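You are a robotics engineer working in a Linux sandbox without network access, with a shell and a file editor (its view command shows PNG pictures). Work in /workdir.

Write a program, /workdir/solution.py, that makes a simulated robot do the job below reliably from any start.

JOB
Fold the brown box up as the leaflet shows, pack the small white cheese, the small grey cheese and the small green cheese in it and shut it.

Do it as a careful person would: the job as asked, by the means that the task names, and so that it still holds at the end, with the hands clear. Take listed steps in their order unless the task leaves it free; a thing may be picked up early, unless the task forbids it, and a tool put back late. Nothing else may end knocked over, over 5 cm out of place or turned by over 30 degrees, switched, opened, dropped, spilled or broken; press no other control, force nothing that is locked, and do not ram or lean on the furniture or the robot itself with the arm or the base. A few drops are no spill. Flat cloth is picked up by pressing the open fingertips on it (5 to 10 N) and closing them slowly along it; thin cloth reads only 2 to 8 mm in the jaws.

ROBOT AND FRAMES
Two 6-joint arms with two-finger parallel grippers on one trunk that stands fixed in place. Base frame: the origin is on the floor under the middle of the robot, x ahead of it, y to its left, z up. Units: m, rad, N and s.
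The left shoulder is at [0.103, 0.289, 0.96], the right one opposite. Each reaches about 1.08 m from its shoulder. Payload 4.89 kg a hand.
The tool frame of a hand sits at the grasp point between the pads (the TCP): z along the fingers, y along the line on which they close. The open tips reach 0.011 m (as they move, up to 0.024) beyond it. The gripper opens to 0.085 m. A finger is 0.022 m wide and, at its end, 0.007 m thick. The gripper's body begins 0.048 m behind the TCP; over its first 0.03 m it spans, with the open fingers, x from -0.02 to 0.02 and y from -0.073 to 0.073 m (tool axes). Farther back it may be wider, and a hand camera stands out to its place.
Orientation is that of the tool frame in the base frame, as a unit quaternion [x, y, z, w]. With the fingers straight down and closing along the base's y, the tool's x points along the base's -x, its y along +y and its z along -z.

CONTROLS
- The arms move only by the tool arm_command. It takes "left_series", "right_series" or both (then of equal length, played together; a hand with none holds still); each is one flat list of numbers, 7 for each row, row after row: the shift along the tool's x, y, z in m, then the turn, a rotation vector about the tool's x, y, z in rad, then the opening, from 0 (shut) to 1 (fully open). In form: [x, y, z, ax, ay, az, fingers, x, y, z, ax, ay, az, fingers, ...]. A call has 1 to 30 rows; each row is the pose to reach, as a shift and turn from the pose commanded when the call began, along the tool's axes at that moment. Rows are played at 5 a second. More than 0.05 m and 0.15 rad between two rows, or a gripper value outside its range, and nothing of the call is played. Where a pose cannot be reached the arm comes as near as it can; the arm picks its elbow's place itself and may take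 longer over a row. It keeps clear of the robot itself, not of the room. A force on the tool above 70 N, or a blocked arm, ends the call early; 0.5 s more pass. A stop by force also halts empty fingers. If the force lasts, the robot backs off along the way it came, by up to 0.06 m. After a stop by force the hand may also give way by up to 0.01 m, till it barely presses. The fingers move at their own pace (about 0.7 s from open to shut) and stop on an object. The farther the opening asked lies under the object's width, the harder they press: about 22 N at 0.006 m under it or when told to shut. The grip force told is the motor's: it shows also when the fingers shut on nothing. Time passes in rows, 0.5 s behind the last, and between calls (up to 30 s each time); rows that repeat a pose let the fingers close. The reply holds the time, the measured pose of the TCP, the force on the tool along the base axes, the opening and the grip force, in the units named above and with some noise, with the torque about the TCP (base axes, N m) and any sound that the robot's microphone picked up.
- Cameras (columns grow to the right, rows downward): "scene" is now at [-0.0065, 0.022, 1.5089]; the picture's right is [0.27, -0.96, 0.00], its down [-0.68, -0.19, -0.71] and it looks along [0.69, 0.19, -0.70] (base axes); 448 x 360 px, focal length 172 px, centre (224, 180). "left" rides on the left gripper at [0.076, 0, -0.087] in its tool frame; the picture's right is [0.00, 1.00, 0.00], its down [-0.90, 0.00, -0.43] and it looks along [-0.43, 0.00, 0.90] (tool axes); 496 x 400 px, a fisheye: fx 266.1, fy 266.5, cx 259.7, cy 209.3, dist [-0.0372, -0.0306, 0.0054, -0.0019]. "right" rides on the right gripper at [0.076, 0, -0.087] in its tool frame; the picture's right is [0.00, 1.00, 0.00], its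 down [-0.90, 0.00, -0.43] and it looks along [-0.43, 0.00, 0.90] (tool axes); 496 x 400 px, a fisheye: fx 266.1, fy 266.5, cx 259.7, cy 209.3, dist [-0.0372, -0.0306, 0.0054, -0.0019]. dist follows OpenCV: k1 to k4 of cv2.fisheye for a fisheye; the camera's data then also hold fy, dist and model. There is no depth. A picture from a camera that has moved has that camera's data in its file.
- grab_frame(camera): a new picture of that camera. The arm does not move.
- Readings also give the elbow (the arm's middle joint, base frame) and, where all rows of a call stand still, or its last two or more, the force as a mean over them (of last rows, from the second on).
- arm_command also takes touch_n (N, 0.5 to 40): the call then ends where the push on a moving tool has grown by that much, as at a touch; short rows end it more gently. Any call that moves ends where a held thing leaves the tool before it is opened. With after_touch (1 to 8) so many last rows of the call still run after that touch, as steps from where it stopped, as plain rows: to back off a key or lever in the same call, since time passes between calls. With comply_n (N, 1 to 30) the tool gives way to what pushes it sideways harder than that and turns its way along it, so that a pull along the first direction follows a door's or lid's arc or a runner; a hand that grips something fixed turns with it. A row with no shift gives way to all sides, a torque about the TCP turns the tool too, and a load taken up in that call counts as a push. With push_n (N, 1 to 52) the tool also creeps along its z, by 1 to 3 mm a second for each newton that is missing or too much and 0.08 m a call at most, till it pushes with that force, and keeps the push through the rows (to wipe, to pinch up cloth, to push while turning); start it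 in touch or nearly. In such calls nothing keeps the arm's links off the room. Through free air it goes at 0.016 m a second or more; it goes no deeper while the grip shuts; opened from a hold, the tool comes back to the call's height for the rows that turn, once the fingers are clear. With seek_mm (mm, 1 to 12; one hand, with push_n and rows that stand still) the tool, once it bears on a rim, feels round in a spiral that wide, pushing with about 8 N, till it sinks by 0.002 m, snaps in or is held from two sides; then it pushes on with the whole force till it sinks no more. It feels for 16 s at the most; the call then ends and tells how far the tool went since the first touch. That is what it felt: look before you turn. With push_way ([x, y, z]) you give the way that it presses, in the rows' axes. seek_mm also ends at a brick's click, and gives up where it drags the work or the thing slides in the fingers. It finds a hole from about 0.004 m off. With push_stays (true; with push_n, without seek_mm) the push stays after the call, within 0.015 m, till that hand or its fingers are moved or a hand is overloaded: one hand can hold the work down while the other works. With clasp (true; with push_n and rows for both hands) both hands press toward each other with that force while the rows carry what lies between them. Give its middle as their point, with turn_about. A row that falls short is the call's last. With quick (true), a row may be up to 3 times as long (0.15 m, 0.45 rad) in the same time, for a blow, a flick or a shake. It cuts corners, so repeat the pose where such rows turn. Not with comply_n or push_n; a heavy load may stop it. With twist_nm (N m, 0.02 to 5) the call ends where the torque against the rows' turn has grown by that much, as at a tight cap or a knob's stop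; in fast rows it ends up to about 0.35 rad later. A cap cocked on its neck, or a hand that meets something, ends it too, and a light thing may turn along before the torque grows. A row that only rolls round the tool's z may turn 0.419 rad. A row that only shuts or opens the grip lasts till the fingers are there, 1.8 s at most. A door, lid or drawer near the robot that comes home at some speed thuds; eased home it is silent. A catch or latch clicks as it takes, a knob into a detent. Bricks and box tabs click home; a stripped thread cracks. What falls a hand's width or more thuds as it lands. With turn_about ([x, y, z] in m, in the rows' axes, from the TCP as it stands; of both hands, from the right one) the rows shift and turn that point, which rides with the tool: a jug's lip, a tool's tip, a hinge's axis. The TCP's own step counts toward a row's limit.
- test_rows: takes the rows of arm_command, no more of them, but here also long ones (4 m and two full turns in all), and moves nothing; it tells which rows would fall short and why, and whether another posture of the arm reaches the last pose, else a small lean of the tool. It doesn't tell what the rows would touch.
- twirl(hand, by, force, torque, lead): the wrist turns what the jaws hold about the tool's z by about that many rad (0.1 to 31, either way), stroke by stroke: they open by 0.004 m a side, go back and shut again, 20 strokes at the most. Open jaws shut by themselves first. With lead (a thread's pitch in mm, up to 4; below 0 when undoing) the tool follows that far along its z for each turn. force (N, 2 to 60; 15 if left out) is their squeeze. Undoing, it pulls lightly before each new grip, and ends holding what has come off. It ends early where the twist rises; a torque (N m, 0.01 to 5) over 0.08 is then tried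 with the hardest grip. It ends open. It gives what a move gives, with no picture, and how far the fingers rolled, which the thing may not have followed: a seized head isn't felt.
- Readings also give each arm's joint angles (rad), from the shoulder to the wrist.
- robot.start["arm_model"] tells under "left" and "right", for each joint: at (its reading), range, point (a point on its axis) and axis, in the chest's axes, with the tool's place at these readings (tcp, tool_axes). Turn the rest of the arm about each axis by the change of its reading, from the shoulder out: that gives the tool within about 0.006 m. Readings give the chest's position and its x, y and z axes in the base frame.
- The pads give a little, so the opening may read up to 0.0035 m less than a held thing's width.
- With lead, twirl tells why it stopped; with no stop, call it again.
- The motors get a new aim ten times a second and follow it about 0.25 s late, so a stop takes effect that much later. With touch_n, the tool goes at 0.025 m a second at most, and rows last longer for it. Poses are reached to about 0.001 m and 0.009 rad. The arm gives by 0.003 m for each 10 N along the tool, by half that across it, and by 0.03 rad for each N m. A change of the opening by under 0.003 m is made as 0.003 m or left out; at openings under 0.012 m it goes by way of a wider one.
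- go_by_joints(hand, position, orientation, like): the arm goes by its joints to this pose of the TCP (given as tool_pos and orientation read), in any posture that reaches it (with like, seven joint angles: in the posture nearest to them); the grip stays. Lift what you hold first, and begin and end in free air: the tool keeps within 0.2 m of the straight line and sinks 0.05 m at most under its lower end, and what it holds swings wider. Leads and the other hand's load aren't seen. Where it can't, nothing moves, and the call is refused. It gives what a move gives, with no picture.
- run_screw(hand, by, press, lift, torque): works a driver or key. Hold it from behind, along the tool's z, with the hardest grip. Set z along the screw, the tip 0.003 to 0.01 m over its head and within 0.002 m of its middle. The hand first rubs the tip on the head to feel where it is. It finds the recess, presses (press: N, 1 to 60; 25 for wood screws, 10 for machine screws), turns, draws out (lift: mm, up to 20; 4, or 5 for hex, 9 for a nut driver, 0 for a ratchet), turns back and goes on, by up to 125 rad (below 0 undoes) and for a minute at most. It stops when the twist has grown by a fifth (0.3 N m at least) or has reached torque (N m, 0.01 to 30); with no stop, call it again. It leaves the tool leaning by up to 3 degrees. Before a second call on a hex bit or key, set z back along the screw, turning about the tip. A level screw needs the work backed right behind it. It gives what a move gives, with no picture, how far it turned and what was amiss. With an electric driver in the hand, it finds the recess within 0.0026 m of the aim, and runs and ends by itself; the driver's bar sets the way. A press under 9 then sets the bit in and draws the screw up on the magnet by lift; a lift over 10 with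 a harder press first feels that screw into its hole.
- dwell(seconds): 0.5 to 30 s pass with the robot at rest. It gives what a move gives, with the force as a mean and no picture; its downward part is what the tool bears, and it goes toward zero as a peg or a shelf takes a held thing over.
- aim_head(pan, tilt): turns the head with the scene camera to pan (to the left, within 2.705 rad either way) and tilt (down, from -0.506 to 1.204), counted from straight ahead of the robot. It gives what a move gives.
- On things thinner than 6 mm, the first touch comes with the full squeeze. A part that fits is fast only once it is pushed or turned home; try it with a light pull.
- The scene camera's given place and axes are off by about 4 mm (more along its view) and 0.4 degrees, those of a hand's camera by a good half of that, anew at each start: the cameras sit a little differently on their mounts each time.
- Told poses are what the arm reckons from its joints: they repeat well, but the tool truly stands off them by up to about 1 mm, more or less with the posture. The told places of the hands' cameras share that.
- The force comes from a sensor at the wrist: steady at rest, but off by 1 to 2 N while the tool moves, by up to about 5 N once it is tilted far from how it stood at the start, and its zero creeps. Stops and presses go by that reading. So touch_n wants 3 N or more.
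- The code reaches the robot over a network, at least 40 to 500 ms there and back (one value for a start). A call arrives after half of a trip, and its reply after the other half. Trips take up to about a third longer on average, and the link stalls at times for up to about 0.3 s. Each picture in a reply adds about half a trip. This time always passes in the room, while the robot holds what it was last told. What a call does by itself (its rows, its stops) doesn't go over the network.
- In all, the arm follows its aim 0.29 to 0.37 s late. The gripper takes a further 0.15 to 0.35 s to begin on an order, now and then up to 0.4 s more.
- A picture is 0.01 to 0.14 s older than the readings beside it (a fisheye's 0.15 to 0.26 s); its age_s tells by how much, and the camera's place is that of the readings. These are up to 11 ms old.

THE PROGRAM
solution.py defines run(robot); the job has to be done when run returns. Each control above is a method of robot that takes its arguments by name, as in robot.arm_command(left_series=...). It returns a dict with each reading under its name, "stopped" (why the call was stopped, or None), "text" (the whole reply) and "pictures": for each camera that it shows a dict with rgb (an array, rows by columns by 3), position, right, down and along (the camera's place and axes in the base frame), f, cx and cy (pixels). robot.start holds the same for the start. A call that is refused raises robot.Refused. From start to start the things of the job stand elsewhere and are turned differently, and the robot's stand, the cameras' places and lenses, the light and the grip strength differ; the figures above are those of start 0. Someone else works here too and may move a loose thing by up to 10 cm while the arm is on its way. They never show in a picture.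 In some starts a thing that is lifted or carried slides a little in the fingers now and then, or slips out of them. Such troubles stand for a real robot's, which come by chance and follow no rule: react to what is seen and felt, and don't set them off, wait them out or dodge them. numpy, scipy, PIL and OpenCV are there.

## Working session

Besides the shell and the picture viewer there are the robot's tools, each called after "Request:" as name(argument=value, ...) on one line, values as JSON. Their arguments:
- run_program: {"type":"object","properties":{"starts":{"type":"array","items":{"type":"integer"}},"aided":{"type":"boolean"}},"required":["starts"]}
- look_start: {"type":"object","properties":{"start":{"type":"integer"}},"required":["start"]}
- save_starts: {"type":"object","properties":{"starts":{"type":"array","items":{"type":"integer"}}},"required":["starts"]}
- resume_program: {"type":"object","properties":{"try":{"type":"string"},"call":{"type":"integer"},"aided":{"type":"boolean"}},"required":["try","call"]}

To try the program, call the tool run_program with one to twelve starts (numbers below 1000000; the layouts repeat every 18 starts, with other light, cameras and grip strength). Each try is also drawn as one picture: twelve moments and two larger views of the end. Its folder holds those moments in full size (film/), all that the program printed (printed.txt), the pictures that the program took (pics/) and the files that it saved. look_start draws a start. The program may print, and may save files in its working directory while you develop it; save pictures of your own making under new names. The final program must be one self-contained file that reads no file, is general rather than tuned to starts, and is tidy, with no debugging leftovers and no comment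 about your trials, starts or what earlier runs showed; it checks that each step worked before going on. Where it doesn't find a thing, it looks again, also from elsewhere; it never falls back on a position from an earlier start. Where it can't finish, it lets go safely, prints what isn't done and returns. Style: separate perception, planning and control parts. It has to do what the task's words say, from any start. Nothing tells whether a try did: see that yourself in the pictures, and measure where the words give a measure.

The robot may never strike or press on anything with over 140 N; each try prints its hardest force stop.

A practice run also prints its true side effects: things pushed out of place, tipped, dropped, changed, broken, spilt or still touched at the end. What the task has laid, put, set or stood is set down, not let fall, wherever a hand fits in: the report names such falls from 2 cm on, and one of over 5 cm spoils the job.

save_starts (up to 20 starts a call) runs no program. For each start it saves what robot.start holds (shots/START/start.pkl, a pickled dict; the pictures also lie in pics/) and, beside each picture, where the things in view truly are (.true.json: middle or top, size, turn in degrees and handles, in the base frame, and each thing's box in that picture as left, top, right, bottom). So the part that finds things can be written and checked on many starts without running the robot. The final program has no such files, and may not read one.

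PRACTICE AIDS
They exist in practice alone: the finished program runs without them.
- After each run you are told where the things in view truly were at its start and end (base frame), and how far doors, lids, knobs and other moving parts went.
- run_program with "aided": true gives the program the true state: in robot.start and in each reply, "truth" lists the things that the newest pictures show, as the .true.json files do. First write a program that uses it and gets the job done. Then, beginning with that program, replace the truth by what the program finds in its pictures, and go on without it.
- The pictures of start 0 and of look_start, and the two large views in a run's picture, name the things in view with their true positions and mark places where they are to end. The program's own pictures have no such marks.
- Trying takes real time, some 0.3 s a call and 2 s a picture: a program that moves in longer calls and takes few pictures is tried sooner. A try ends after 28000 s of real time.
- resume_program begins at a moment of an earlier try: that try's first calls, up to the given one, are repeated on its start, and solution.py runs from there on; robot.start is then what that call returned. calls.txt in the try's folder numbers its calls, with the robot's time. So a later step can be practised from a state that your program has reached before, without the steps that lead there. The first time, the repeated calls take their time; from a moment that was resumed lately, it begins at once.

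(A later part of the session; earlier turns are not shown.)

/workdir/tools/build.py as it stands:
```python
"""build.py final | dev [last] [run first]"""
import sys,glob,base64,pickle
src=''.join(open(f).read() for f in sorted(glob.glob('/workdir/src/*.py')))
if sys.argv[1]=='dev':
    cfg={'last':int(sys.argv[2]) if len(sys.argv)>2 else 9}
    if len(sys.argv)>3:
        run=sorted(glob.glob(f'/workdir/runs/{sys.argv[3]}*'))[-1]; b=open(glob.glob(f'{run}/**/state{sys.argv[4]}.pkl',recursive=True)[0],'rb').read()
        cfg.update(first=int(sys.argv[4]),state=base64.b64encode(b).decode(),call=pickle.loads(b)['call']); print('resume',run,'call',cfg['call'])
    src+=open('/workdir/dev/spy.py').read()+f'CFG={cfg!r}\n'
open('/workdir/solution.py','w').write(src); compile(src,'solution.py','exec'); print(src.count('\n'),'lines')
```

```bash
cd /workdir && cp solution.py dev/final_048.py && python3 tools/build.py dev && cat src/4_control.py
```

```text
1439 lines
# ---------------------------------------------------------------- control

DOWN = np.diag([-1.0, 1.0, -1.0])
ROW_SHIFT, ROW_TURN, ROWS = 45.0, 0.122, 30
SHORTFALL = 0.012
HOLDING_FORCE = 1.3


def to_wrist(axes):
    """Tilt (two numbers) and roll of a tool against straight down; blending these never winds the wrist up."""
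    axis = np.cross(DOWN[:, 2], axes[:, 2])
    tilt = axis * np.arctan2(np.linalg.norm(axis), -axes[2, 2]) / max(np.linalg.norm(axis), 1e-9)
    level = Rot.from_rotvec(-tilt).as_matrix() @ axes @ DOWN
    return np.array([tilt[0], tilt[1], np.arctan2(level[1, 0], level[0, 0])])


def from_wrist(wrist):
    return (Rot.from_rotvec([wrist[0], wrist[1], 0]) * Rot.from_rotvec([0, 0, wrist[2]])).as_matrix() @ DOWN


def row_count(start, end, step):
    shift, turn = np.linalg.norm(end[0] - start[0]) * 1e3, np.linalg.norm(to_wrist(end[1]) - to_wrist(start[1]))
    return int(np.ceil(max(shift / step, turn / ROW_TURN, 1) - 1e-6))


def blend(start, end, share):
    wrist = to_wrist(start[1]) * (1 - share) + to_wrist(end[1]) * share
    return start[0] * (1 - share) + end[0] * share, from_wrist(wrist), end[2]


class Arms:
    """Moves the hands through poses (TCP, axes, opening in mm) and keeps the newest readings."""

    def __init__(self, robot):
        self.robot, self.reading, self.clicks = robot, robot.start, 0
        self.aim = {hand: (*self.measured(hand), min(OPEN, self.gap(hand))) for hand in HANDS}

    def measured(self, hand):
        return (np.array(self.reading[f'{hand}_tool_pos']),
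                Rot.from_quat(self.reading[f'{hand}_orientation']).as_matrix())

    def gap(self, hand):
        return self.reading[f'{hand}_finger_gap'] * 1e3

    def grip_force(self, hand):
        return self.reading[f'{hand}_finger_force']

    def force(self, hand):
        return np.array(self.reading[f'{hand}_ft_force'])

    def tip(self, hand):
        tcp, axes = self.measured(hand)
        return tcp + axes[:, 2] * tip_reach(self.gap(hand)) * 1e-3

    def resync(self, *hands):
        """Rows count from the commanded pose; with no load on a hand, that is the measured one."""
        for hand in hands:
            self.aim[hand] = (*self.measured(hand), self.aim[hand][2])

    def rows(self, paths, step):
        """Cut the hands' paths into rows that reach each of their poses together."""
        paths = {hand: [self.aim[hand], *(path if isinstance(path, list) else [path])] for hand, path in paths.items()}
        rows = {hand: [] for hand in paths}
        for k in range(1, max(map(len, paths.values()))):
            legs = {hand: (path[:k][-1], path[:k + 1][-1]) for hand, path in paths.items()}
            count = max(row_count(*leg, step) for leg in legs.values())
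            for hand, leg in legs.items():
                rows[hand] += [blend(*leg, share) for share in np.arange(1, count + 1) / count]
        return rows

    def series(self, hand, poses):
        start, axes, _ = self.aim[hand]
        return [float(value) for tcp, turned, gap in poses for value in (
            *(axes.T @ (tcp - start)), *Rot.from_matrix(axes.T @ turned).as_rotvec(), gap / OPEN)]

    def note(self, reading):
        self.reading = reading
        self.clicks += reading['text'].count('click')

    def move(self, paths, step=ROW_SHIFT, **options):
        """Play a pose or a list of poses for each hand. True if the touch asked for ended the move.

        The move goes on after a row that falls only a little short, and after a held thing has left the jaws.
        """
        rows = self.rows(paths, step)
        while any(rows.values()):
            self.note(self.robot.arm_command(
                **{f'{hand}_series': self.series(hand, poses[:ROWS]) for hand, poses in rows.items()}, **options))
            self.aim.update({hand: poses[:ROWS][-1] for hand, poses in rows.items()})
            stopped = self.reading['stopped'] or ''
            short = re.search(r'row (\d+):.*short by ([\d.]+) m', self.reading['text'])
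            let_go = re.search(r'row (\d+).*left the tool', stopped)
            if stopped or short:
                self.resync(*rows)
            if 'as much as was asked' in stopped:
                return True
            if stopped and 'left the tool' not in stopped:
                raise Trouble(stopped)
            if short and float(short[2]) > SHORTFALL:
                raise Trouble('a pose is out of reach')
            played = int(short[1]) if short else int(let_go[1]) - 1 if let_go else ROWS
            rows = self.rows({hand: poses[played:] for hand, poses in rows.items()}, step)
        return False

    def stay(self, hand, rows, gap=None, **options):
        tcp, axes, asked = self.aim[hand]
        self.move({hand: [(tcp, axes, asked if gap is None else gap)] * rows}, **options)

    def lift(self, hand, height):
        self.resync(hand)
        tcp, axes, gap = self.aim[hand]
        self.move({hand: (tcp + UP * height * 1e-3, axes, gap)})
        self.resync(hand)

    def set_down(self, hand):
        """Lower a hand until what it holds stands on something."""
        tcp, axes, gap = self.aim[hand]
        height = self.tip(hand)[2] - abs(axes[2, 0]) * PAD_WIDE * 1e-3 - TABLE
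        self.move({hand: (tcp - UP * (height - 0.002), axes, gap)}, touch_n=3)

    def withdraw(self, hand):
        """Let go of whatever the jaws hold; back a low hand out along its fingers, park a high one.

        False if the hand is blocked.
        """
        try:
            self.resync(hand)
            if self.grip_force(hand) > HOLDING_FORCE and self.gap(hand) > 2:
                if abs(self.gap(hand) - 2 * CHEESE_RADIUS) < 6:
                    self.set_down(hand)
                self.stay(hand, 3, gap=min(OPEN, self.gap(hand) + 14))
            tcp, axes, gap = self.aim[hand]
            backed_out = tcp + UP * 0.03 - axes[:, 2] * 0.08, axes, gap
            self.move({hand: backed_out if tcp[2] < TABLE + 0.2 else parking_pose(hand)})
            self.resync(hand)
            return True
        except (Trouble, self.robot.Refused):
            return False

    def dwell(self, seconds):
        self.note(self.robot.dwell(seconds=seconds))


def hold_down(arms, box, hand, spot, body, camera, force):
    """Press the card onto the table with shut fingers; the push stays until the hand is moved."""
    arms.move({hand: [box.pose((*spot, up), body, camera) for up in (90, 12)]})
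    arms.resync(hand)
    arms.move({hand: box.pose((*spot, -3), body, camera)}, touch_n=4)
    way = unit([*0.2 * unit(ARM_BASES[hand] - arms.tip(hand)[:2]), -1])
    arms.stay(hand, 6, push_n=force, push_stays=True, push_way=(way @ arms.aim[hand][1]).tolist())


def slide_blank(arms, box, goal):
    """Clasp the flat blank between its ends and slide it over the table."""
    arms.move({hand: [clasp_pose(box, hand, 9, up) for up in (70, 9)] for hand in HANDS})
    arms.resync(*HANDS)
    floor = {}
    for hand in HANDS:
        arms.move({hand: clasp_pose(box, hand, 9, -3)}, touch_n=3)
        floor[hand] = box.local(arms.tip(hand))[2]
    free = arms.force(box.rear) - arms.force(box.front)
    arms.move({hand: [clasp_pose(box, hand, out, floor[hand]) for out in (7, -2.8)] for hand in HANDS}, step=5)
    clasped = (arms.force(box.rear) - arms.force(box.front) - free) @ box.axes[:, 1] > 5
    if not clasped:
        raise Trouble('the blank is not between the hands')
    arms.move({hand: [clasp_pose(frame, hand, -2.8, floor[hand]) for frame in slide(box, goal)] for hand in HANDS})
    arms.move({hand: [clasp_pose(goal, hand, 9, floor[hand] + up) for up in (1, 90)] for hand in HANDS})


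def feel_hinge(arms, hand, hinge):
    """The hinge as it truly lies, found by touching the table and then the flat panel's free edge."""
    arms.move({hand: [hinge.pose(hinge.length + 7, up) for up in (75, 8)]})
    arms.resync(hand)
    arms.move({hand: hinge.pose(hinge.length + 7, -2.5)}, touch_n=3)
    floor = hinge.spot(arms.tip(hand))[1]
    arms.move({hand: hinge.pose(hinge.length + 5, floor - 0.3)})
    if not arms.move({hand: hinge.pose(hinge.length - 7, floor - 0.3)}, touch_n=7):
        raise Trouble('the edge of the card is not where it was seen')
    return hinge.shifted(hinge.spot(arms.tip(hand))[0] - hinge.length, floor)


def pry(arms, hand, hinge, angles):
    """Lift a flat panel a little by friction on its edge, so that it stays off the table. Gives the felt hinge."""
    for squeeze in (9, 10.5, 12):
        felt, radius = feel_hinge(arms, hand, hinge), hinge.length - squeeze
        arms.move({hand: [felt.pose(radius, -0.6)] + [felt.pose(*radius * ray(angle)) for angle in angles]})
        pressed = arms.force(hand)
        arms.move({hand: [felt.pose(felt.length + 5, up) for up in (16, 1)]})
        if (pressed - arms.force(hand)) @ hinge.box.axes @ hinge.out > 3:
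            return felt
    raise Trouble('the card does not lift')


def get_behind(arms, hand, hinge, flat, angles=(13, 26, 37)):
    """Bring the fingers down at a panel's free edge, which is off the table afterwards. Gives the hinge."""
    if flat:
        return pry(arms, hand, hinge, angles)
    arms.move({hand: [hinge.pose(hinge.length + 7, up) for up in (75, 3)]})
    return hinge


def raise_panel(arms, hand, hinge, flat, top, lever, tilt, seconds):
    """Swing a panel up to the angle top, keep it there for a moment, and let it spring back."""
    hinge = get_behind(arms, hand, hinge, flat)
    angles = (5, 18, 31, 44, 54, 62, *range(70, top - 5, 12), top)
    arms.move({hand: [panel_pose(hinge, angle, lever, tilt) for angle in angles]})
    if seconds:
        arms.dwell(seconds)
    arms.move({hand: [panel_pose(hinge, angle, lever, tilt) for angle in (top - 20, top - 40)]
               + [hinge.pose(32, 38, tilt / 2), hinge.pose(32, 90)]})


def raise_side(arms, box, side, flat):
    if side == FAR:
        hand, holder, Y, tilt, hold = box.rear, box.front, 25, 8, ((58, 25), lean(30), TO_ROBOT)
    else:
        hand, holder, Y, tilt, hold = box.front, box.rear, 0, 25, ((-42, 10), lean(-4, 22), (1, 1.2, 0))
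    hinge = Hinge(box, (side * SIDE_CREASE, Y, 0), (side, 0, 0), SIDE_EDGE - SIDE_CREASE)
    arms.move({hand: hinge.pose(55, 90), holder: box.pose((*hold[0], 90), *hold[1:])})
    hold_down(arms, box, holder, *hold, 35)
    raise_panel(arms, hand, hinge, flat, 159, 33, tilt, 4)
    arms.lift(holder, 85)


def fold_ears(arms, box, end, upright, top):
    """Sweep both ears of one end inward, past square, while the other hand holds the base."""
    hand, holder = (box.rear, box.front) if end > 0 else (box.front, box.rear)
    hold = (0, -end * 38), lean(0, -end * 22), (0, -end, 0)
    arms.move({hand: ear_pose(box, NEAR, end, upright, 0, 30, 80), holder: box.pose((*hold[0], 100), *hold[1:])})
    hold_down(arms, box, holder, *hold, 35)
    for side in (NEAR, FAR):
        def ear(*where):
            return ear_pose(box, side, end, upright, *where)

        arms.move({hand: [ear(0, 30, 65), ear(0, 30), *map(ear, (*range(0, 91, 15), *np.linspace(105, top, 5)))]})
        arms.dwell(3)
        arms.move({hand: [*map(ear, (top - 25, top - 50, 70, 50)), ear(50, 0, 60)]})
    arms.lift(holder, 85)


def crease_inner_wall(arms, box, flat):
    """Break the inner wall's crease while the front wall still lies flat. Gives the felt hinge of the front wall."""
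    hand = box.front
    hinge = get_behind(arms, hand, Hinge(box, (0, -134.5, 0), TO_FRONT, 50.5), flat, (14, 28, 42, 55))
    by_edge = [(angle, np.interp(angle, [30, 90], [42, 45]), 10) for angle in range(15, 91, 15)]
    by_face = [(angle, 35) for angle in (100, 115, 130, 145)]
    arms.move({hand: [inner_wall_pose(hinge, *way) for way in by_edge + by_face]})
    arms.dwell(3)
    arms.move({hand: [inner_wall_pose(hinge, *way) for way in ((120, 42), (85, 48), (60, 52), (62, 90))]})
    return hinge.shifted(-53, 0)


def raise_front_wall(arms, hand, hinge, flat):
    """Swing the front wall up with the outer finger. The inner finger comes down between the ears."""
    if flat:
        arms.move({hand: [wall_jaws(hinge, 92, 80, 8, X=0)] * 3 + [
            wall_jaws(hinge, 90, 28, 8, X=0), wall_jaws(hinge, 72, 14, 8, X=0), wall_jaws(hinge, 71, 10, 8),
            wall_jaws(hinge, 70, 1, 8)]})
        arms.move({hand: [wall_jaws(hinge, *52 * ray(angle), 8) for angle in (0, 13, 27)]})
    else:
        arms.move({hand: [wall_jaws(hinge, 62, 100, 8)] * 3 + [wall_jaws(hinge, 60, 25, 8)]})
    arms.move({hand: [front_wall_pose(hinge, angle) for angle in (40, 50, 60, 70, 80, 90)]})


def roll_inner_wall(arms, hand, hinge):
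    """Push the inner wall down over the ears with the inner finger, and clamp both walls in the jaws."""
    arms.move({hand: [wall_jaws(hinge, 1, 48, 38, gap) for gap in (85, 70, 52, 38, 38, 38, 38)]})
    arms.move({hand: [wall_jaws(hinge, *way) for way in (
        (1, 49, 18, 38), (1, 48, 6, 36, 4), (2, 45, 0, 32, 8), (3, 39, 0, 28, 12), (3, 33, 0, 25, 15))]})
    for gap, up in ((22, 28), (15, 24), (8, 22)):
        arms.move({hand: [wall_jaws(hinge, 2, up, 0, gap, 15)] * 4})
    if arms.gap(hand) > 32 or arms.grip_force(hand) < HOLDING_FORCE or hinge.box.local(arms.tip(hand))[2] > 48:
        raise Trouble('the inner wall does not roll over')


def press_wall_top(arms, hinge, hand, clamp):
    """Press the rolled wall down until its tabs click, and once more when the clamping hand has opened."""
    clicks = arms.clicks
    arms.move({hand: [wall_top_pose(hinge, *way) for way in ((95, -80, 10), (72,), (62,))]})
    arms.resync(hand)
    arms.move({hand: wall_top_pose(hinge, 45)}, touch_n=5)
    for force in (25, 40, 50, 52, 52):
        if arms.clicks < clicks + 2:
            arms.stay(hand, 6, push_n=force)
    arms.stay(clamp, 3, gap=30)
    arms.stay(hand, 8, push_n=50)
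    arms.lift(hand, 45)
    arms.move({hand: [wall_top_pose(hinge, 95, -80, 10), wall_top_pose(hinge, 110, -140, 10)]})


def roll_front(arms, box, angles):
    """Raise the front wall, roll the inner wall over the ears and press its tabs into their slots."""
    hand, holder = box.front, box.rear
    hinge = Hinge(box, (0, FRONT_CREASE, 0), TO_FRONT, 58)
    hold = (0, 40), lean(0, 22), TO_LID
    arms.move({hand: hinge.pose(110, 100), holder: box.pose((*hold[0], 100), *hold[1:])})
    hold_down(arms, box, holder, *hold, 35)
    if angles.get('inner wall', 0) < 50:
        hinge = crease_inner_wall(arms, box, not angles.get('inner wall'))
    raise_front_wall(arms, hand, hinge, angles.get('front wall', 0) < 20)
    roll_inner_wall(arms, hand, hinge)
    arms.lift(holder, 85)
    press_wall_top(arms, hinge, holder, hand)
    arms.lift(hand, 85)


def lid_hold(side):
    """Where and how the front hand holds the flat lid down, away from the wing on this side."""
    return ((42, 195), lean(14, -28), TO_FRONT) if side == FAR else ((-38, 195), lean(8, -34), TO_FRONT)


def raise_lid_edge(arms, box, hinge, hold, flat, top, tilt, seconds):
    arms.move({box.rear: hinge.pose(hinge.length + 30, 120), box.front: box.pose((hold[0][0], 60, 130), *hold[1:])})
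    hold_down(arms, box, box.front, *hold, 40)
    raise_panel(arms, box.rear, hinge, flat, top, 28, tilt, seconds)
    arms.lift(box.front, 85)


def raise_wing(arms, box, side, flat):
    hinge = Hinge(box, (side * WING_CREASE, 205, 0), (side, 0, 0), WING_EDGE - WING_CREASE)
    raise_lid_edge(arms, box, hinge, lid_hold(side), flat, 153, 8 if side == FAR else 15, 4)


def raise_flap(arms, box, flat):
    """Crease the flap only lightly: its spring against the front wall is what keeps the lid shut."""
    hinge = Hinge(box, (-25, FLAP_CREASE, 0), TO_LID, LID_END - FLAP_CREASE, TO_LID)
    raise_lid_edge(arms, box, hinge, lid_hold(NEAR), flat, 102, 10, 0)


def raise_back(arms, box, flat):
    """Swing back wall and lid up, first by the flap and then by the lid, while the front wall is held."""
    hand, hinge = box.rear, Hinge(box, (0, BACK_CREASE, 0), TO_LID, 0, TO_LID)

    def swing(radius, angle):
        return hinge.pose(*radius * ray(angle), np.interp(angle, [50, 90], [45, 15]))

    arms.move({box.front: [box.pose((0, -78, up), gap=30) for up in (95, 27)], hand: hinge.pose(255, 110, 35)})
    arms.stay(box.front, 4, gap=5)
    if arms.grip_force(box.front) < 5:
        raise Trouble('the front wall is not in the jaws')
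    if flat:
        arms.move({hand: [hinge.pose(250, 22, 35), hinge.pose(232, 15, 35)] + [
            hinge.pose(*radius * ray(angle), 35) for radius, angle in
            ((215, 4), (215, 10), (214, 18), (213, 26), (212, 34), (210, 42), (208, 51), (206, 60))]})
        arms.move({hand: [swing(*way) for way in ((210, 48), (214, 36), (218, 24))]})
    arms.move({hand: [swing(230, 14)] + [swing(172, angle) for angle in (14, 26, 38, 50, 62)] + [swing(126, 59)]
               + [swing(88, angle) for angle in (54, 66, 78, 90, 102)]})
    arms.dwell(3)
    arms.move({hand: [swing(*way) for way in ((88, 80), (88, 60), (130, 45), (230, 30))]})
    arms.stay(box.front, 3, gap=40)
    arms.lift(box.front, 85)


def shut_lid(arms, box):
    """Swing the lid over, guide its flap in behind the front wall and press it home."""
    front, rear = box.front, box.rear
    arms.move({front: front_jaws(box, -100, 110), rear: [rear_jaws(box, (320, up), 45) for up in (190, 100)]})
    arms.move({front: [front_jaws(box, -100, 32), front_jaws(box, -83, 32)], rear: lid_pusher(box, 174, 30)})
    arms.move({rear: [lid_pusher(box, *way) for way in ((165, 50), (150, 62), (126, 68), (124, 80), (123, 92))]})
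    arms.move({rear: [rear_jaws(box, on_lid(angle, 76), 35) for angle in (110, 125, 140)]
               + [lid_straddle(box, 153, 9), lid_straddle(box, 155)]})
    arms.move({front: [front_jaws(box, -125, 40), front_jaws(box, -125, 105), flap_guide(box, 155, 50, 33, -8)]})
    for lid, *flap in ((157, 58, 33, 0), (160, 72, 25, 1), (160, 90, 15, 2), (160, 104, 10, 3), (165, 100, 10, 3),
                       (168.5, 96, 10, 3)):
        arms.move({front: flap_guide(box, lid, *flap), rear: lid_straddle(box, lid - 1)})
    arms.move({rear: [lid_straddle(box, angle) for angle in (171, 172.5, 174)]})
    arms.move({front: [front_jaws(box, -80, 60, 10), front_jaws(box, -100, 70, 10)]})
    arms.move({rear: [lid_straddle(box, angle) for angle in (176, 178, 180, 182)]})
    arms.dwell(6)
    arms.move({rear: [lid_straddle(box, *way) for way in ((181, 5), (176, 6), (170, 8))]})
    arms.lift(rear, 160)


def grip_cheese(arms, hand, place, side, tilt):
    """Close the jaws on a cheese a little further each time, just enough to carry it. True if they hold it.

    The jaws cannot make small steps, so they open again before each one.
    """
    arms.move({hand: cheese_pose(place, side, tilt, 22, 76)})
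    if arms.move({hand: cheese_pose(place, side, tilt, 3.5, 76)}, touch_n=4):
        return False
    for gap in (51, 50, 49, 48):
        arms.stay(hand, 3, gap=57)
        arms.stay(hand, 3, gap=gap)
        if arms.grip_force(hand) > 1.5 * HOLDING_FORCE:
            return True
    return False


def carry_cheese(arms, hand, source, target, tilt, over_wall):
    """Carry the held cheese low, lift it over the box's wall if there is one, and set it down.

    source and target are each a place and the side that the hand leans to there.
    """
    def pose(place, side, up):
        return cheese_pose(place, side, tilt, up, arms.aim[hand][2])

    way = [pose(*source, 28), pose(*target, 28)]
    if over_wall:
        offset = source[0] - target[0]
        outside = target[0] + unit(offset) * min(0.2, np.linalg.norm(offset)), target[1]
        way[1:] = pose(*outside, 28), pose(*outside, 62), pose(*target, 62)
    arms.move({hand: way})
    if arms.grip_force(hand) < HOLDING_FORCE / 2:
        raise Trouble('the cheese slipped out of the jaws')
    arms.move({hand: pose(*target, 22)})
    arms.set_down(hand)
    arms.stay(hand, 3, gap=63)
    arms.lift(hand, 80)
```

Request:
run_program(starts=[55,57], aided=true)

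```text
start 55: the program ran to its end; ended at 590 s after 310 calls; force stops 0; side effects: none; picture: runs/049_start55/film.png
truly, at the start (base frame, m): brown box middle [0.817, -0.061, 0.741], turned -175.0 degrees; small white cheese middle [0.675, 0.325, 0.749], turned 68.0 degrees; brown box inside top [0.818, -0.063, 0.743], turned -175.0 degrees; small grey cheese middle [0.921, 0.363, 0.749], turned 90.0 degrees; small green cheese middle [0.927, 0.251, 0.749], turned 88.0 degrees; brown box right back ear middle [0.716, -0.176, 0.741], turned to 0.0 degrees (shut 90.0, open 0.0); brown box right lid wing middle [0.735, -0.279, 0.741], turned to 0.0 degrees (shut 90.0, open 0.0); brown box right side middle [0.707, -0.071, 0.741], turned to 0.0 degrees (shut 90.0, open 0.0); brown box back wall middle [0.827, -0.167, 0.741], turned to -0.0 degrees (shut 90.0, open 0.0); brown box lid middle [0.835, -0.268, 0.741], turned to 0.0 degrees (shut 90.0, open 0.0); brown box lid flap middle [0.844, -0.364, 0.741], turned to 0.0 degrees (shut 90.0, open 0.0); brown box right front ear middle [0.697, 0.036, 0.741], turned to -0.0 degrees (shut 90.0, open 0.0); brown box left lid wing middle [0.936, -0.262, 0.741], turned to 0.0 degrees (shut 90.0, open 0.0); brown box left back ear middle [0.937, -0.157, 0.741], turned to 0.0 degrees (shut 90.0, open 0.0); brown box front wall middle [0.808, 0.045, 0.741], turned to -0.0 degrees (shut 90.0, open 0.0); brown box left side middle [0.928, -0.051, 0.741], turned to 0.0 degrees (shut 90.0, open 0.0)
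truly, at the end (base frame, m): brown box middle [0.739, -0.101, 0.741], turned -180.0 degrees; brown box inside top [0.739, -0.103, 0.743], turned -180.0 degrees; brown box wall top middle [0.739, -0.023, 0.791], turned to 88.5 degrees (shut 90.0, open 0.0); brown box lid flap middle [0.739, -0.031, 0.769], turned to 86.5 degrees (shut 90.0, open 0.0); brown box front wall middle [0.739, -0.019, 0.766], turned to 89.4 degrees (shut 90.0, open 0.0); brown box inner wall middle [0.739, -0.027, 0.767], turned to 90.7 degrees (shut 90.0, open 0.0); brown box right front ear middle [0.682, -0.023, 0.766], turned to 89.6 degrees (shut 90.0, open 0.0); brown box lid middle [0.739, -0.108, 0.79], turned to 93.2 degrees (shut 90.0, open 0.0); brown box back wall middle [0.739, -0.184, 0.766], turned to 87.4 degrees (shut 90.0, open 0.0); brown box right lid wing middle [0.657, -0.105, 0.771], turned to 88.6 degrees (shut 90.0, open 0.0); brown box right side middle [0.652, -0.101, 0.766], turned to 89.3 degrees (shut 90.0, open 0.0); brown box left side middle [0.826, -0.101, 0.766], turned to 89.3 degrees (shut 90.0, open 0.0)
truly, parts that move: brown box right back ear turns from 90 (shut) to 0 (open) degrees: 0 at the start, -28.5 to 166.2 on the way, 89.4 at the end; brown box right lid wing turns from 90 (shut) to 0 (open) degrees: 0 at the start, 0 to 154.3 on the way, 88.6 at the end; brown box right side turns from 90 (shut) to 0 (open) degrees: 0 at the start, 0 to 147 on the way, 89.3 at the end; brown box back wall turns from 90 (shut) to 0 (open) degrees: -0 at the start, -1.3 to 90.6 on the way, 87.4 at the end; brown box lid turns from 90 (shut) to 0 (open) degrees: 0 at the start, -0.4 to 93.2 on the way, 93.2 at the end; brown box lid flap turns from 90 (shut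) to 0 (open) degrees: 0 at the start, 0 to 102.4 on the way, 86.5 at the end; brown box right front ear turns from 90 (shut) to 0 (open) degrees: -0 at the start, -28.5 to 149 on the way, 89.6 at the end; brown box left lid wing turns from 90 (shut) to 0 (open) degrees: 0 at the start, 0 to 150.7 on the way, 87.8 at the end
Setback: the cheese slipped out of the jaws.
Setback: the cheese slipped out of the jaws.
Setback: the jaws missed the white cheese.
done Rs=89 Rfe=90 Lfe=90 Rbe=89 fw=89 wt=88 iw=91 bw=87 lid=93 flap=86 Rw=89

start 57: the program ran to its end; ended at 640 s after 302 calls; force stops 0; side effects: small grey cheese was let fall 4 cm into its place; picture: runs/049_start57/film.png
truly, at the start (base frame, m): brown box middle [0.73, 0.013, 0.741], turned -164.0 degrees; small white cheese middle [0.652, 0.215, 0.749], turned 48.0 degrees; brown box inside top [0.73, 0.011, 0.743], turned -164.0 degrees; small grey cheese middle [0.952, 0.074, 0.749], turned 24.0 degrees; small green cheese middle [0.915, 0.205, 0.749], turned -173.0 degrees; brown box right back ear middle [0.653, -0.12, 0.741], turned to 0.0 degrees (shut 90.0, open 0.0); brown box right lid wing middle [0.692, -0.217, 0.741], turned to 0.0 degrees (shut 90.0, open 0.0); brown box right side middle [0.623, -0.018, 0.741], turned to 0.0 degrees (shut 90.0, open 0.0); brown box back wall middle [0.76, -0.089, 0.741], turned to -0.0 degrees (shut 90.0, open 0.0); brown box lid middle [0.788, -0.186, 0.741], turned to 0.0 degrees (shut 90.0, open 0.0); brown box inner wall middle [0.685, 0.168, 0.741], turned to 0.0 degrees (shut 90.0, open 0.0); brown box wall top middle [0.692, 0.142, 0.741], turned to -0.0 degrees (shut 90.0, open 0.0); brown box right front ear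 middle [0.593, 0.085, 0.741], turned to -0.0 degrees (shut 90.0, open 0.0); brown box lid flap middle [0.815, -0.279, 0.741], turned to 0.0 degrees (shut 90.0, open 0.0); brown box front wall middle [0.7, 0.115, 0.741], turned to -0.0 degrees (shut 90.0, open 0.0); brown box left back ear middle [0.866, -0.057, 0.741], turned to 0.0 degrees (shut 90.0, open 0.0)
truly, at the end (base frame, m): brown box middle [0.735, -0.096, 0.741], turned -180.0 degrees; brown box wall top middle [0.735, -0.017, 0.791], turned to 88.3 degrees (shut 90.0, open 0.0); brown box lid flap middle [0.735, -0.025, 0.769], turned to 86.7 degrees (shut 90.0, open 0.0); brown box front wall middle [0.735, -0.014, 0.766], turned to 89.4 degrees (shut 90.0, open 0.0); brown box inner wall middle [0.735, -0.021, 0.767], turned to 90.9 degrees (shut 90.0, open 0.0); brown box right front ear middle [0.677, -0.017, 0.766], turned to 89.6 degrees (shut 90.0, open 0.0); brown box lid middle [0.735, -0.103, 0.79], turned to 92.9 degrees (shut 90.0, open 0.0); brown box back wall middle [0.735, -0.178, 0.766], turned to 87.4 degrees (shut 90.0, open 0.0); brown box right back ear middle [0.676, -0.174, 0.766], turned to 89.4 degrees (shut 90.0, open 0.0); brown box right lid wing middle [0.652, -0.1, 0.771], turned to 87.8 degrees (shut 90.0, open 0.0); brown box right side middle [0.648, -0.096, 0.766], turned to 89.3 degrees (shut 90.0, open 0.0); brown box left lid wing middle [0.818, -0.1, 0.771], turned to 87.8 degrees (shut 90.0, open 0.0); brown box left side middle [0.822, -0.096, 0.766], turned to 89.3 degrees (shut 90.0, open 0.0)
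truly, parts that move: brown box right back ear turns from 90 (shut) to 0 (open) degrees: 0 at the start, -28.1 to 164.4 on the way, 89.4 at the end; brown box right lid wing turns from 90 (shut) to 0 (open) degrees: 0 at the start, 0 to 149 on the way, 87.8 at the end; brown box right side turns from 90 (shut) to 0 (open) degrees: 0 at the start, 0 to 146.9 on the way, 89.3 at the end; brown box back wall turns from 90 (shut) to 0 (open) degrees: -0 at the start, -1.3 to 90.5 on the way, 87.4 at the end; brown box lid turns from 90 (shut) to 0 (open) degrees: 0 at the start, -0.4 to 92.9 on the way, 92.9 at the end; brown box inner wall turns from 90 (shut) to 0 (open) degrees: 0 at the start, 0 to 127.6 on the way, 90.9 at the end; brown box wall top turns from 90 (shut) to 0 (open) degrees: -0 at the start, -0 to 92.1 on the way, 88.3 at the end; brown box right front ear turns from 90 (shut) to 0 (open) degrees: -0 at the start, -28.2 to 150.1 on the way, 89.6 at the end
Setback: the cheese slipped out of the jaws.
Setback: the jaws missed the green cheese.
done Rs=89 Rfe=90 Lfe=90 Rbe=89 fw=89 wt=88 iw=91 bw=87 lid=93 flap=87 Rw=88
```

```bash
cd /workdir && python3 tools/build.py final; for s in 55 57; do echo "### $s"; grep -nE '^==|CHEESE|!!|>>' runs/049_start$s/log.txt | cut -c1-220 | tail -70; done; cat dev/spy.py 2>/dev/null | head -90
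```

```text
1361 lines
### 55
1:== 0 find the box and the cheeses (after call 0, real 0)
8:  CHEESE white (0.675 0.325) true [0.675, 0.325, 0.749] err (0.3 -0.2)
9:  CHEESE grey (0.921 0.362) true [0.921, 0.363, 0.749] err (0.1 -0.7)
10:  CHEESE green (0.927 0.251) true [0.927, 0.251, 0.749] err (0.2 -0.4)
11:== 1 lay the blank out (after call 15, real 37)
24:== 2 raise the sides (after call 33, real 96)
59:== 3 fold the front ears in (after call 67, real 230)
75:== 4 roll and lock the front wall (after call 81, real 295)
102:    >> heard: click, click
111:== 5 fold the back ears in (after call 115, real 430)
127:== 6 crease the wings and the flap (after call 129, real 498)
178:== 7 raise the back wall (after call 179, real 661)
191:== 8 pack the cheeses (after call 190, real 712)
194:  CHEESE white (0.672 0.326) true [0.675, 0.325, 0.749] err (-2.8 1.3)
202:    >> stopped in row 5 (left hand): the held thing left the tool; the commanded pose is now the measured one
204:!! Setback: the cheese slipped out of the jaws.
209:  CHEESE white None true [0.689, 0.26, 0.749] err -
211:  CHEESE white (0.688 0.260) true [0.689, 0.26, 0.749] err (-1.3 -0.1)
214:  CHEESE white (0.686 0.261) true [0.689, 0.26, 0.749] err (-2.8 1.4)
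220:!! Setback: the cheese slipped out of the jaws.
225:  CHEESE white None true [0.731, 0.101, 0.749] err -
227:  CHEESE white (0.728 0.103) true [0.731, 0.101, 0.749] err (-2.7 2.0)
230:  CHEESE white (0.728 0.103) true [0.731, 0.101, 0.749] err (-2.8 2.0)
241:!! Setback: the jaws missed the white cheese.
246:  CHEESE white None true [0.716, 0.028, 0.749] err -
248:  CHEESE white (0.713 0.030) true [0.716, 0.028, 0.749] err (-2.9 2.0)
251:  CHEESE white (0.713 0.029) true [0.716, 0.028, 0.749] err (-2.7 1.3)
265:  CHEESE white (0.780 -0.086) true [0.782, -0.086, 0.752] err (-1.8 0.3)
268:  CHEESE grey (0.920 0.364) true [0.921, 0.363, 0.749] err (-1.3 1.1)
280:  CHEESE grey (0.701 -0.091) true [0.702, -0.091, 0.752] err (-1.0 0.3)
283:  CHEESE green (0.926 0.252) true [0.927, 0.251, 0.749] err (-1.2 0.7)
297:  CHEESE green (0.739 -0.148) true [0.739, -0.147, 0.752] err (0.5 -1.4)
298:== 9 shut the box (after call 289, real 908)
309:    >> stopped in row 1 (right hand): the held thing left the tool; the commanded pose is now the measured one
322:!! done Rs=89 Rfe=90 Lfe=90 Rbe=89 fw=89 wt=88 iw=91 bw=87 lid=93 flap=86 Rw=89
### 57
1:== 0 find the box and the cheeses (after call 0, real 0)
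8:  CHEESE white (0.651 0.213) true [0.652, 0.215, 0.749] err (-1.5 -1.8)
9:  CHEESE grey (0.951 0.074) true [0.952, 0.074, 0.749] err (-0.5 -0.4)
10:  CHEESE green (0.914 0.204) true [0.915, 0.205, 0.749] err (-0.7 -0.6)
11:== 1 lay the blank out (after call 15, real 40)
14:  CHEESE white (0.650 0.214) true [0.652, 0.215, 0.749] err (-2.4 -0.6)
40:  CHEESE grey (0.951 0.074) true [0.952, 0.074, 0.749] err (-1.4 0.2)
52:== 2 raise the sides (after call 61, real 189)
87:== 3 fold the front ears in (after call 95, real 327)
103:== 4 roll and lock the front wall (after call 109, real 402)
129:    >> heard: click, click
138:== 5 fold the back ears in (after call 142, real 530)
154:== 6 crease the wings and the flap (after call 156, real 595)
205:== 7 raise the back wall (after call 206, real 774)
218:== 8 pack the cheeses (after call 217, real 828)
221:  CHEESE white (0.654 0.270) true [0.656, 0.27, 0.749] err (-2.5 -0.0)
235:  CHEESE white (0.774 -0.084) true [0.775, -0.084, 0.752] err (-0.9 -0.1)
238:  CHEESE grey (0.824 0.170) true [0.825, 0.169, 0.749] err (-0.7 0.5)
246:    >> stopped in row 10 (left hand): the held thing left the tool; the commanded pose is now the measured one
248:!! Setback: the cheese slipped out of the jaws.
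253:  CHEESE grey (0.709 -0.066) true [0.709, -0.065, 0.752] err (-0.2 -0.6)
256:  CHEESE green (0.914 0.205) true [0.915, 0.205, 0.749] err (-1.1 -0.3)
267:!! Setback: the jaws missed the green cheese.
272:  CHEESE green None true [0.886, 0.286, 0.749] err -
274:  CHEESE green (0.885 0.286) true [0.886, 0.286, 0.749] err (-0.9 0.2)
277:  CHEESE green (0.885 0.285) true [0.886, 0.286, 0.749] err (-0.7 -0.5)
289:  CHEESE green (0.738 -0.140) true [0.736, -0.137, 0.752] err (1.7 -2.7)
290:== 9 shut the box (after call 282, real 966)
312:!! done Rs=89 Rfe=90 Lfe=90 Rbe=89 fw=89 wt=88 iw=91 bw=87 lid=93 flap=87 Rw=88


# ---------------------------------------------------------------- DEV ONLY
import inspect, pickle, base64, time, traceback
SHORT={'right side':'Rs','left side':'Ls','right front ear':'Rfe','left front ear':'Lfe','right back ear':'Rbe','left back ear':'Lbe','front wall':'fw','wall top':'wt','inner wall':'iw','back wall':'bw','lid':'lid','lid flap':'flap','right lid wing':'Rw','left lid wing':'Lw'}
def fm(v,d=1): return '('+' '.join(f'{x:.{d}f}' for x in v)+')'
_print=print
class Spy:
    def __init__(s,robot):
        s.r=robot; s.start=robot.start; s.Refused=robot.Refused; s.n=CFG.get('call',0); s.job=None; s.f=open('log.txt','w'); s.th={}; s.shots=[]; s.last=robot.start; s.note(robot.start)
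    def w(s,*a): _print(*a,file=s.f,flush=True)
    def note(s,r):
        s.last=r; s.now={t['name']:t for t in r.get('truth',[])}; s.th.update(s.now)
    def truebox(s):
        th=s.now if 'brown box' in s.now else s.th
        if 'brown box' not in th: return None
        b=th['brown box']; c=np.array(b['centre'][:2]); a=np.radians(b['yaw']+90)
        M={'back wall':(0,81.5),'front wall':(0,-81.5),'right side':(86.5,0),'left side':(-86.5,0)}
        P=[(np.zeros(2),c)]+[(np.array(v)*1e-3,np.array(th['brown box '+k]['pivot'][:2])) for k,v in M.items() if 'brown box '+k in th]
        if 'brown box lid flap' in th and abs(th['brown box lid flap']['pivot'][2]-0.741)<0.003:
            d=np.array(th['brown box lid flap']['pivot'][:2])-np.mean([w for m,w in P],0); a=np.arctan2(d[1],d[0]) if len(P)==5 else a
        ax=np.array([np.cos(a),np.sin(a)]); ex=np.array([ax[1],-ax[0]])
        c=np.mean([w-ex*m[0]-ax*m[1] for m,w in P],0)
        return Frame(c[0],c[1],a)
    def boxerr(s,b):
        t=s.truebox()
        return '-' if t is None or b is None else f'B{fm(b.local(t.origin)[:2])} {np.degrees(b.turn_to(t)):.1f}'
    def angs(s): return ' '.join(f"{v}={s.now['brown box '+k]['now']:.0f}" for k,v in SHORT.items() if 'brown box '+k in s.now and abs(s.now['brown box '+k]['now'])>1.5)
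    def call(s,name,hands,**kw):
        fr=[f for f in inspect.stack(0)[2:] if f.function not in ('move','stay','dwell','lift','<listcomp>','look','note')][0]
        s.n+=1
        try: r=getattr(s.r,name)(**kw)
        except s.Refused as e: s.w('REFUSED',e); raise
        s.note(r)
        if name=='grab_frame':
            s.shots.append(dict(n=s.n,hand=kw['camera'],picture=r['pictures'][kw['camera']],truth=s.now,angles=dict(s.job.angles),where=fr.function,box=s.job.box and (s.job.box.x,s.job.box.y,s.job.box.heading))); return r
        box=s.job.box or frame_at((0.75,-0.1)); out=f"#{s.n} {r['clock']:.1f} {fr.function}:{fr.lineno}"+''.join(f' {k}={v}' for k,v in kw.items() if k in('touch_n','push_n','seconds'))
        for h in hands:
            R=Rot.from_quat(r[h+'_orientation']).as_matrix(); g=r[h+'_finger_gap']*1e3
            out+=f" |{h[0].upper()}{fm(box.local(r[h+'_tool_pos']+R[:,2]*tip_reach(g)*1e-3))} F{fm(np.array(r[h+'_ft_force'])@box.axes,0)} g{g:.0f}/{r[h+'_finger_force']:.1f}"
        s.w(out,'|',s.angs(),s.boxerr(box) if 'brown box' in s.now else '')
        for l in r['text'].split('\n'):
            if l.strip() and not l.startswith(('clock','left_','right_','chest','head pan','right joints','left joints','stops so far')) and 'as much as was asked' not in l: s.w('    >>',l[:200])
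        return r
    def arm_command(s,**kw): return s.call('arm_command',[h for h in HANDS if h+'_series' in kw],**kw)
    def dwell(s,**kw): return s.call('dwell',[],**kw)
    def grab_frame(s,**kw): return s.call('grab_frame',[],**kw)
def run(robot):
    spy=Spy(robot); job=spy.job=Job(spy); G=globals()
    def say(*a): _print(*a); spy.w('!!',*a)
    G['print']=say
    f0,l0,c0=fit_box,likeliest,find_cheese
    def f1(views,box,angles,panels,calibrate=False):
        b=f0(views,box,angles,panels,calibrate); spy.w('  FIT',calibrate,'before',spy.boxerr(box),'after',spy.boxerr(b),{h:fm(m*1e3) for h,m in job.mounts.items()} if calibrate else ''); return b
    def l1(*a):
        r=l0(*a); spy.w('  SEEN',r,'true',spy.angs()); return r
    def c1(views,kind,*a,**k):
        r=c0(views,kind,*a,**k); t=spy.th.get(f'small {kind} cheese')
        spy.w('  CHEESE',kind,r if r is None else fm(r,3),'true',t and t['centre'],'err',fm((r-t['centre'][:2])*1e3) if t and r is not None else '-'); return r
    G.update(fit_box=f1,likeliest=l1,find_cheese=c1)
    if 'state' in CFG:
        st=pickle.loads(base64.b64decode(CFG['state']))
        job.box=Frame(*st['box']); job.table=Table.__new__(Table); job.table.__dict__.update(st['table'])
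        for k in ('mounts','angles','cheeses','packed'): setattr(job,k,st[k])
        job.arms.aim=st['aim']
    steps=job.steps(); t0=time.time()
    try:
        for i,(name,step) in enumerate(steps):
            if not CFG.get('first',0)<=i<=CFG.get('last',99): continue
            spy.w(f'== {i} {name} (after call {spy.n}, real {time.time()-t0:.0f})')
            if job.box: pickle.dump(dict(call=spy.n,box=(job.box.x,job.box.y,job.box.heading),table=job.table.__dict__,mounts=job.mounts,angles=job.angles,cheeses=job.cheeses,packed=job.packed,aim=job.arms.aim),open(f'state{i}.pkl','wb'))
            if not job.attempt(step): say('FAILED at',i,name); break
        else:
            say('done',spy.angs())
            pickle.dump(dict(call=spy.n,box=(job.box.x,job.box.y,job.box.heading),table=job.table.__dict__,mounts=job.mounts,angles=job.angles,cheeses=job.cheeses,packed=job.packed,aim=job.arms.aim),open(f'state{CFG.get("last",9)+1}.pkl','wb'))
    except Exception: say(traceback.format_exc())
    pickle.dump(dict(shots=spy.shots,mounts=job.mounts,table=job.table and job.table.__dict__),open('shots.pkl','wb'))
```

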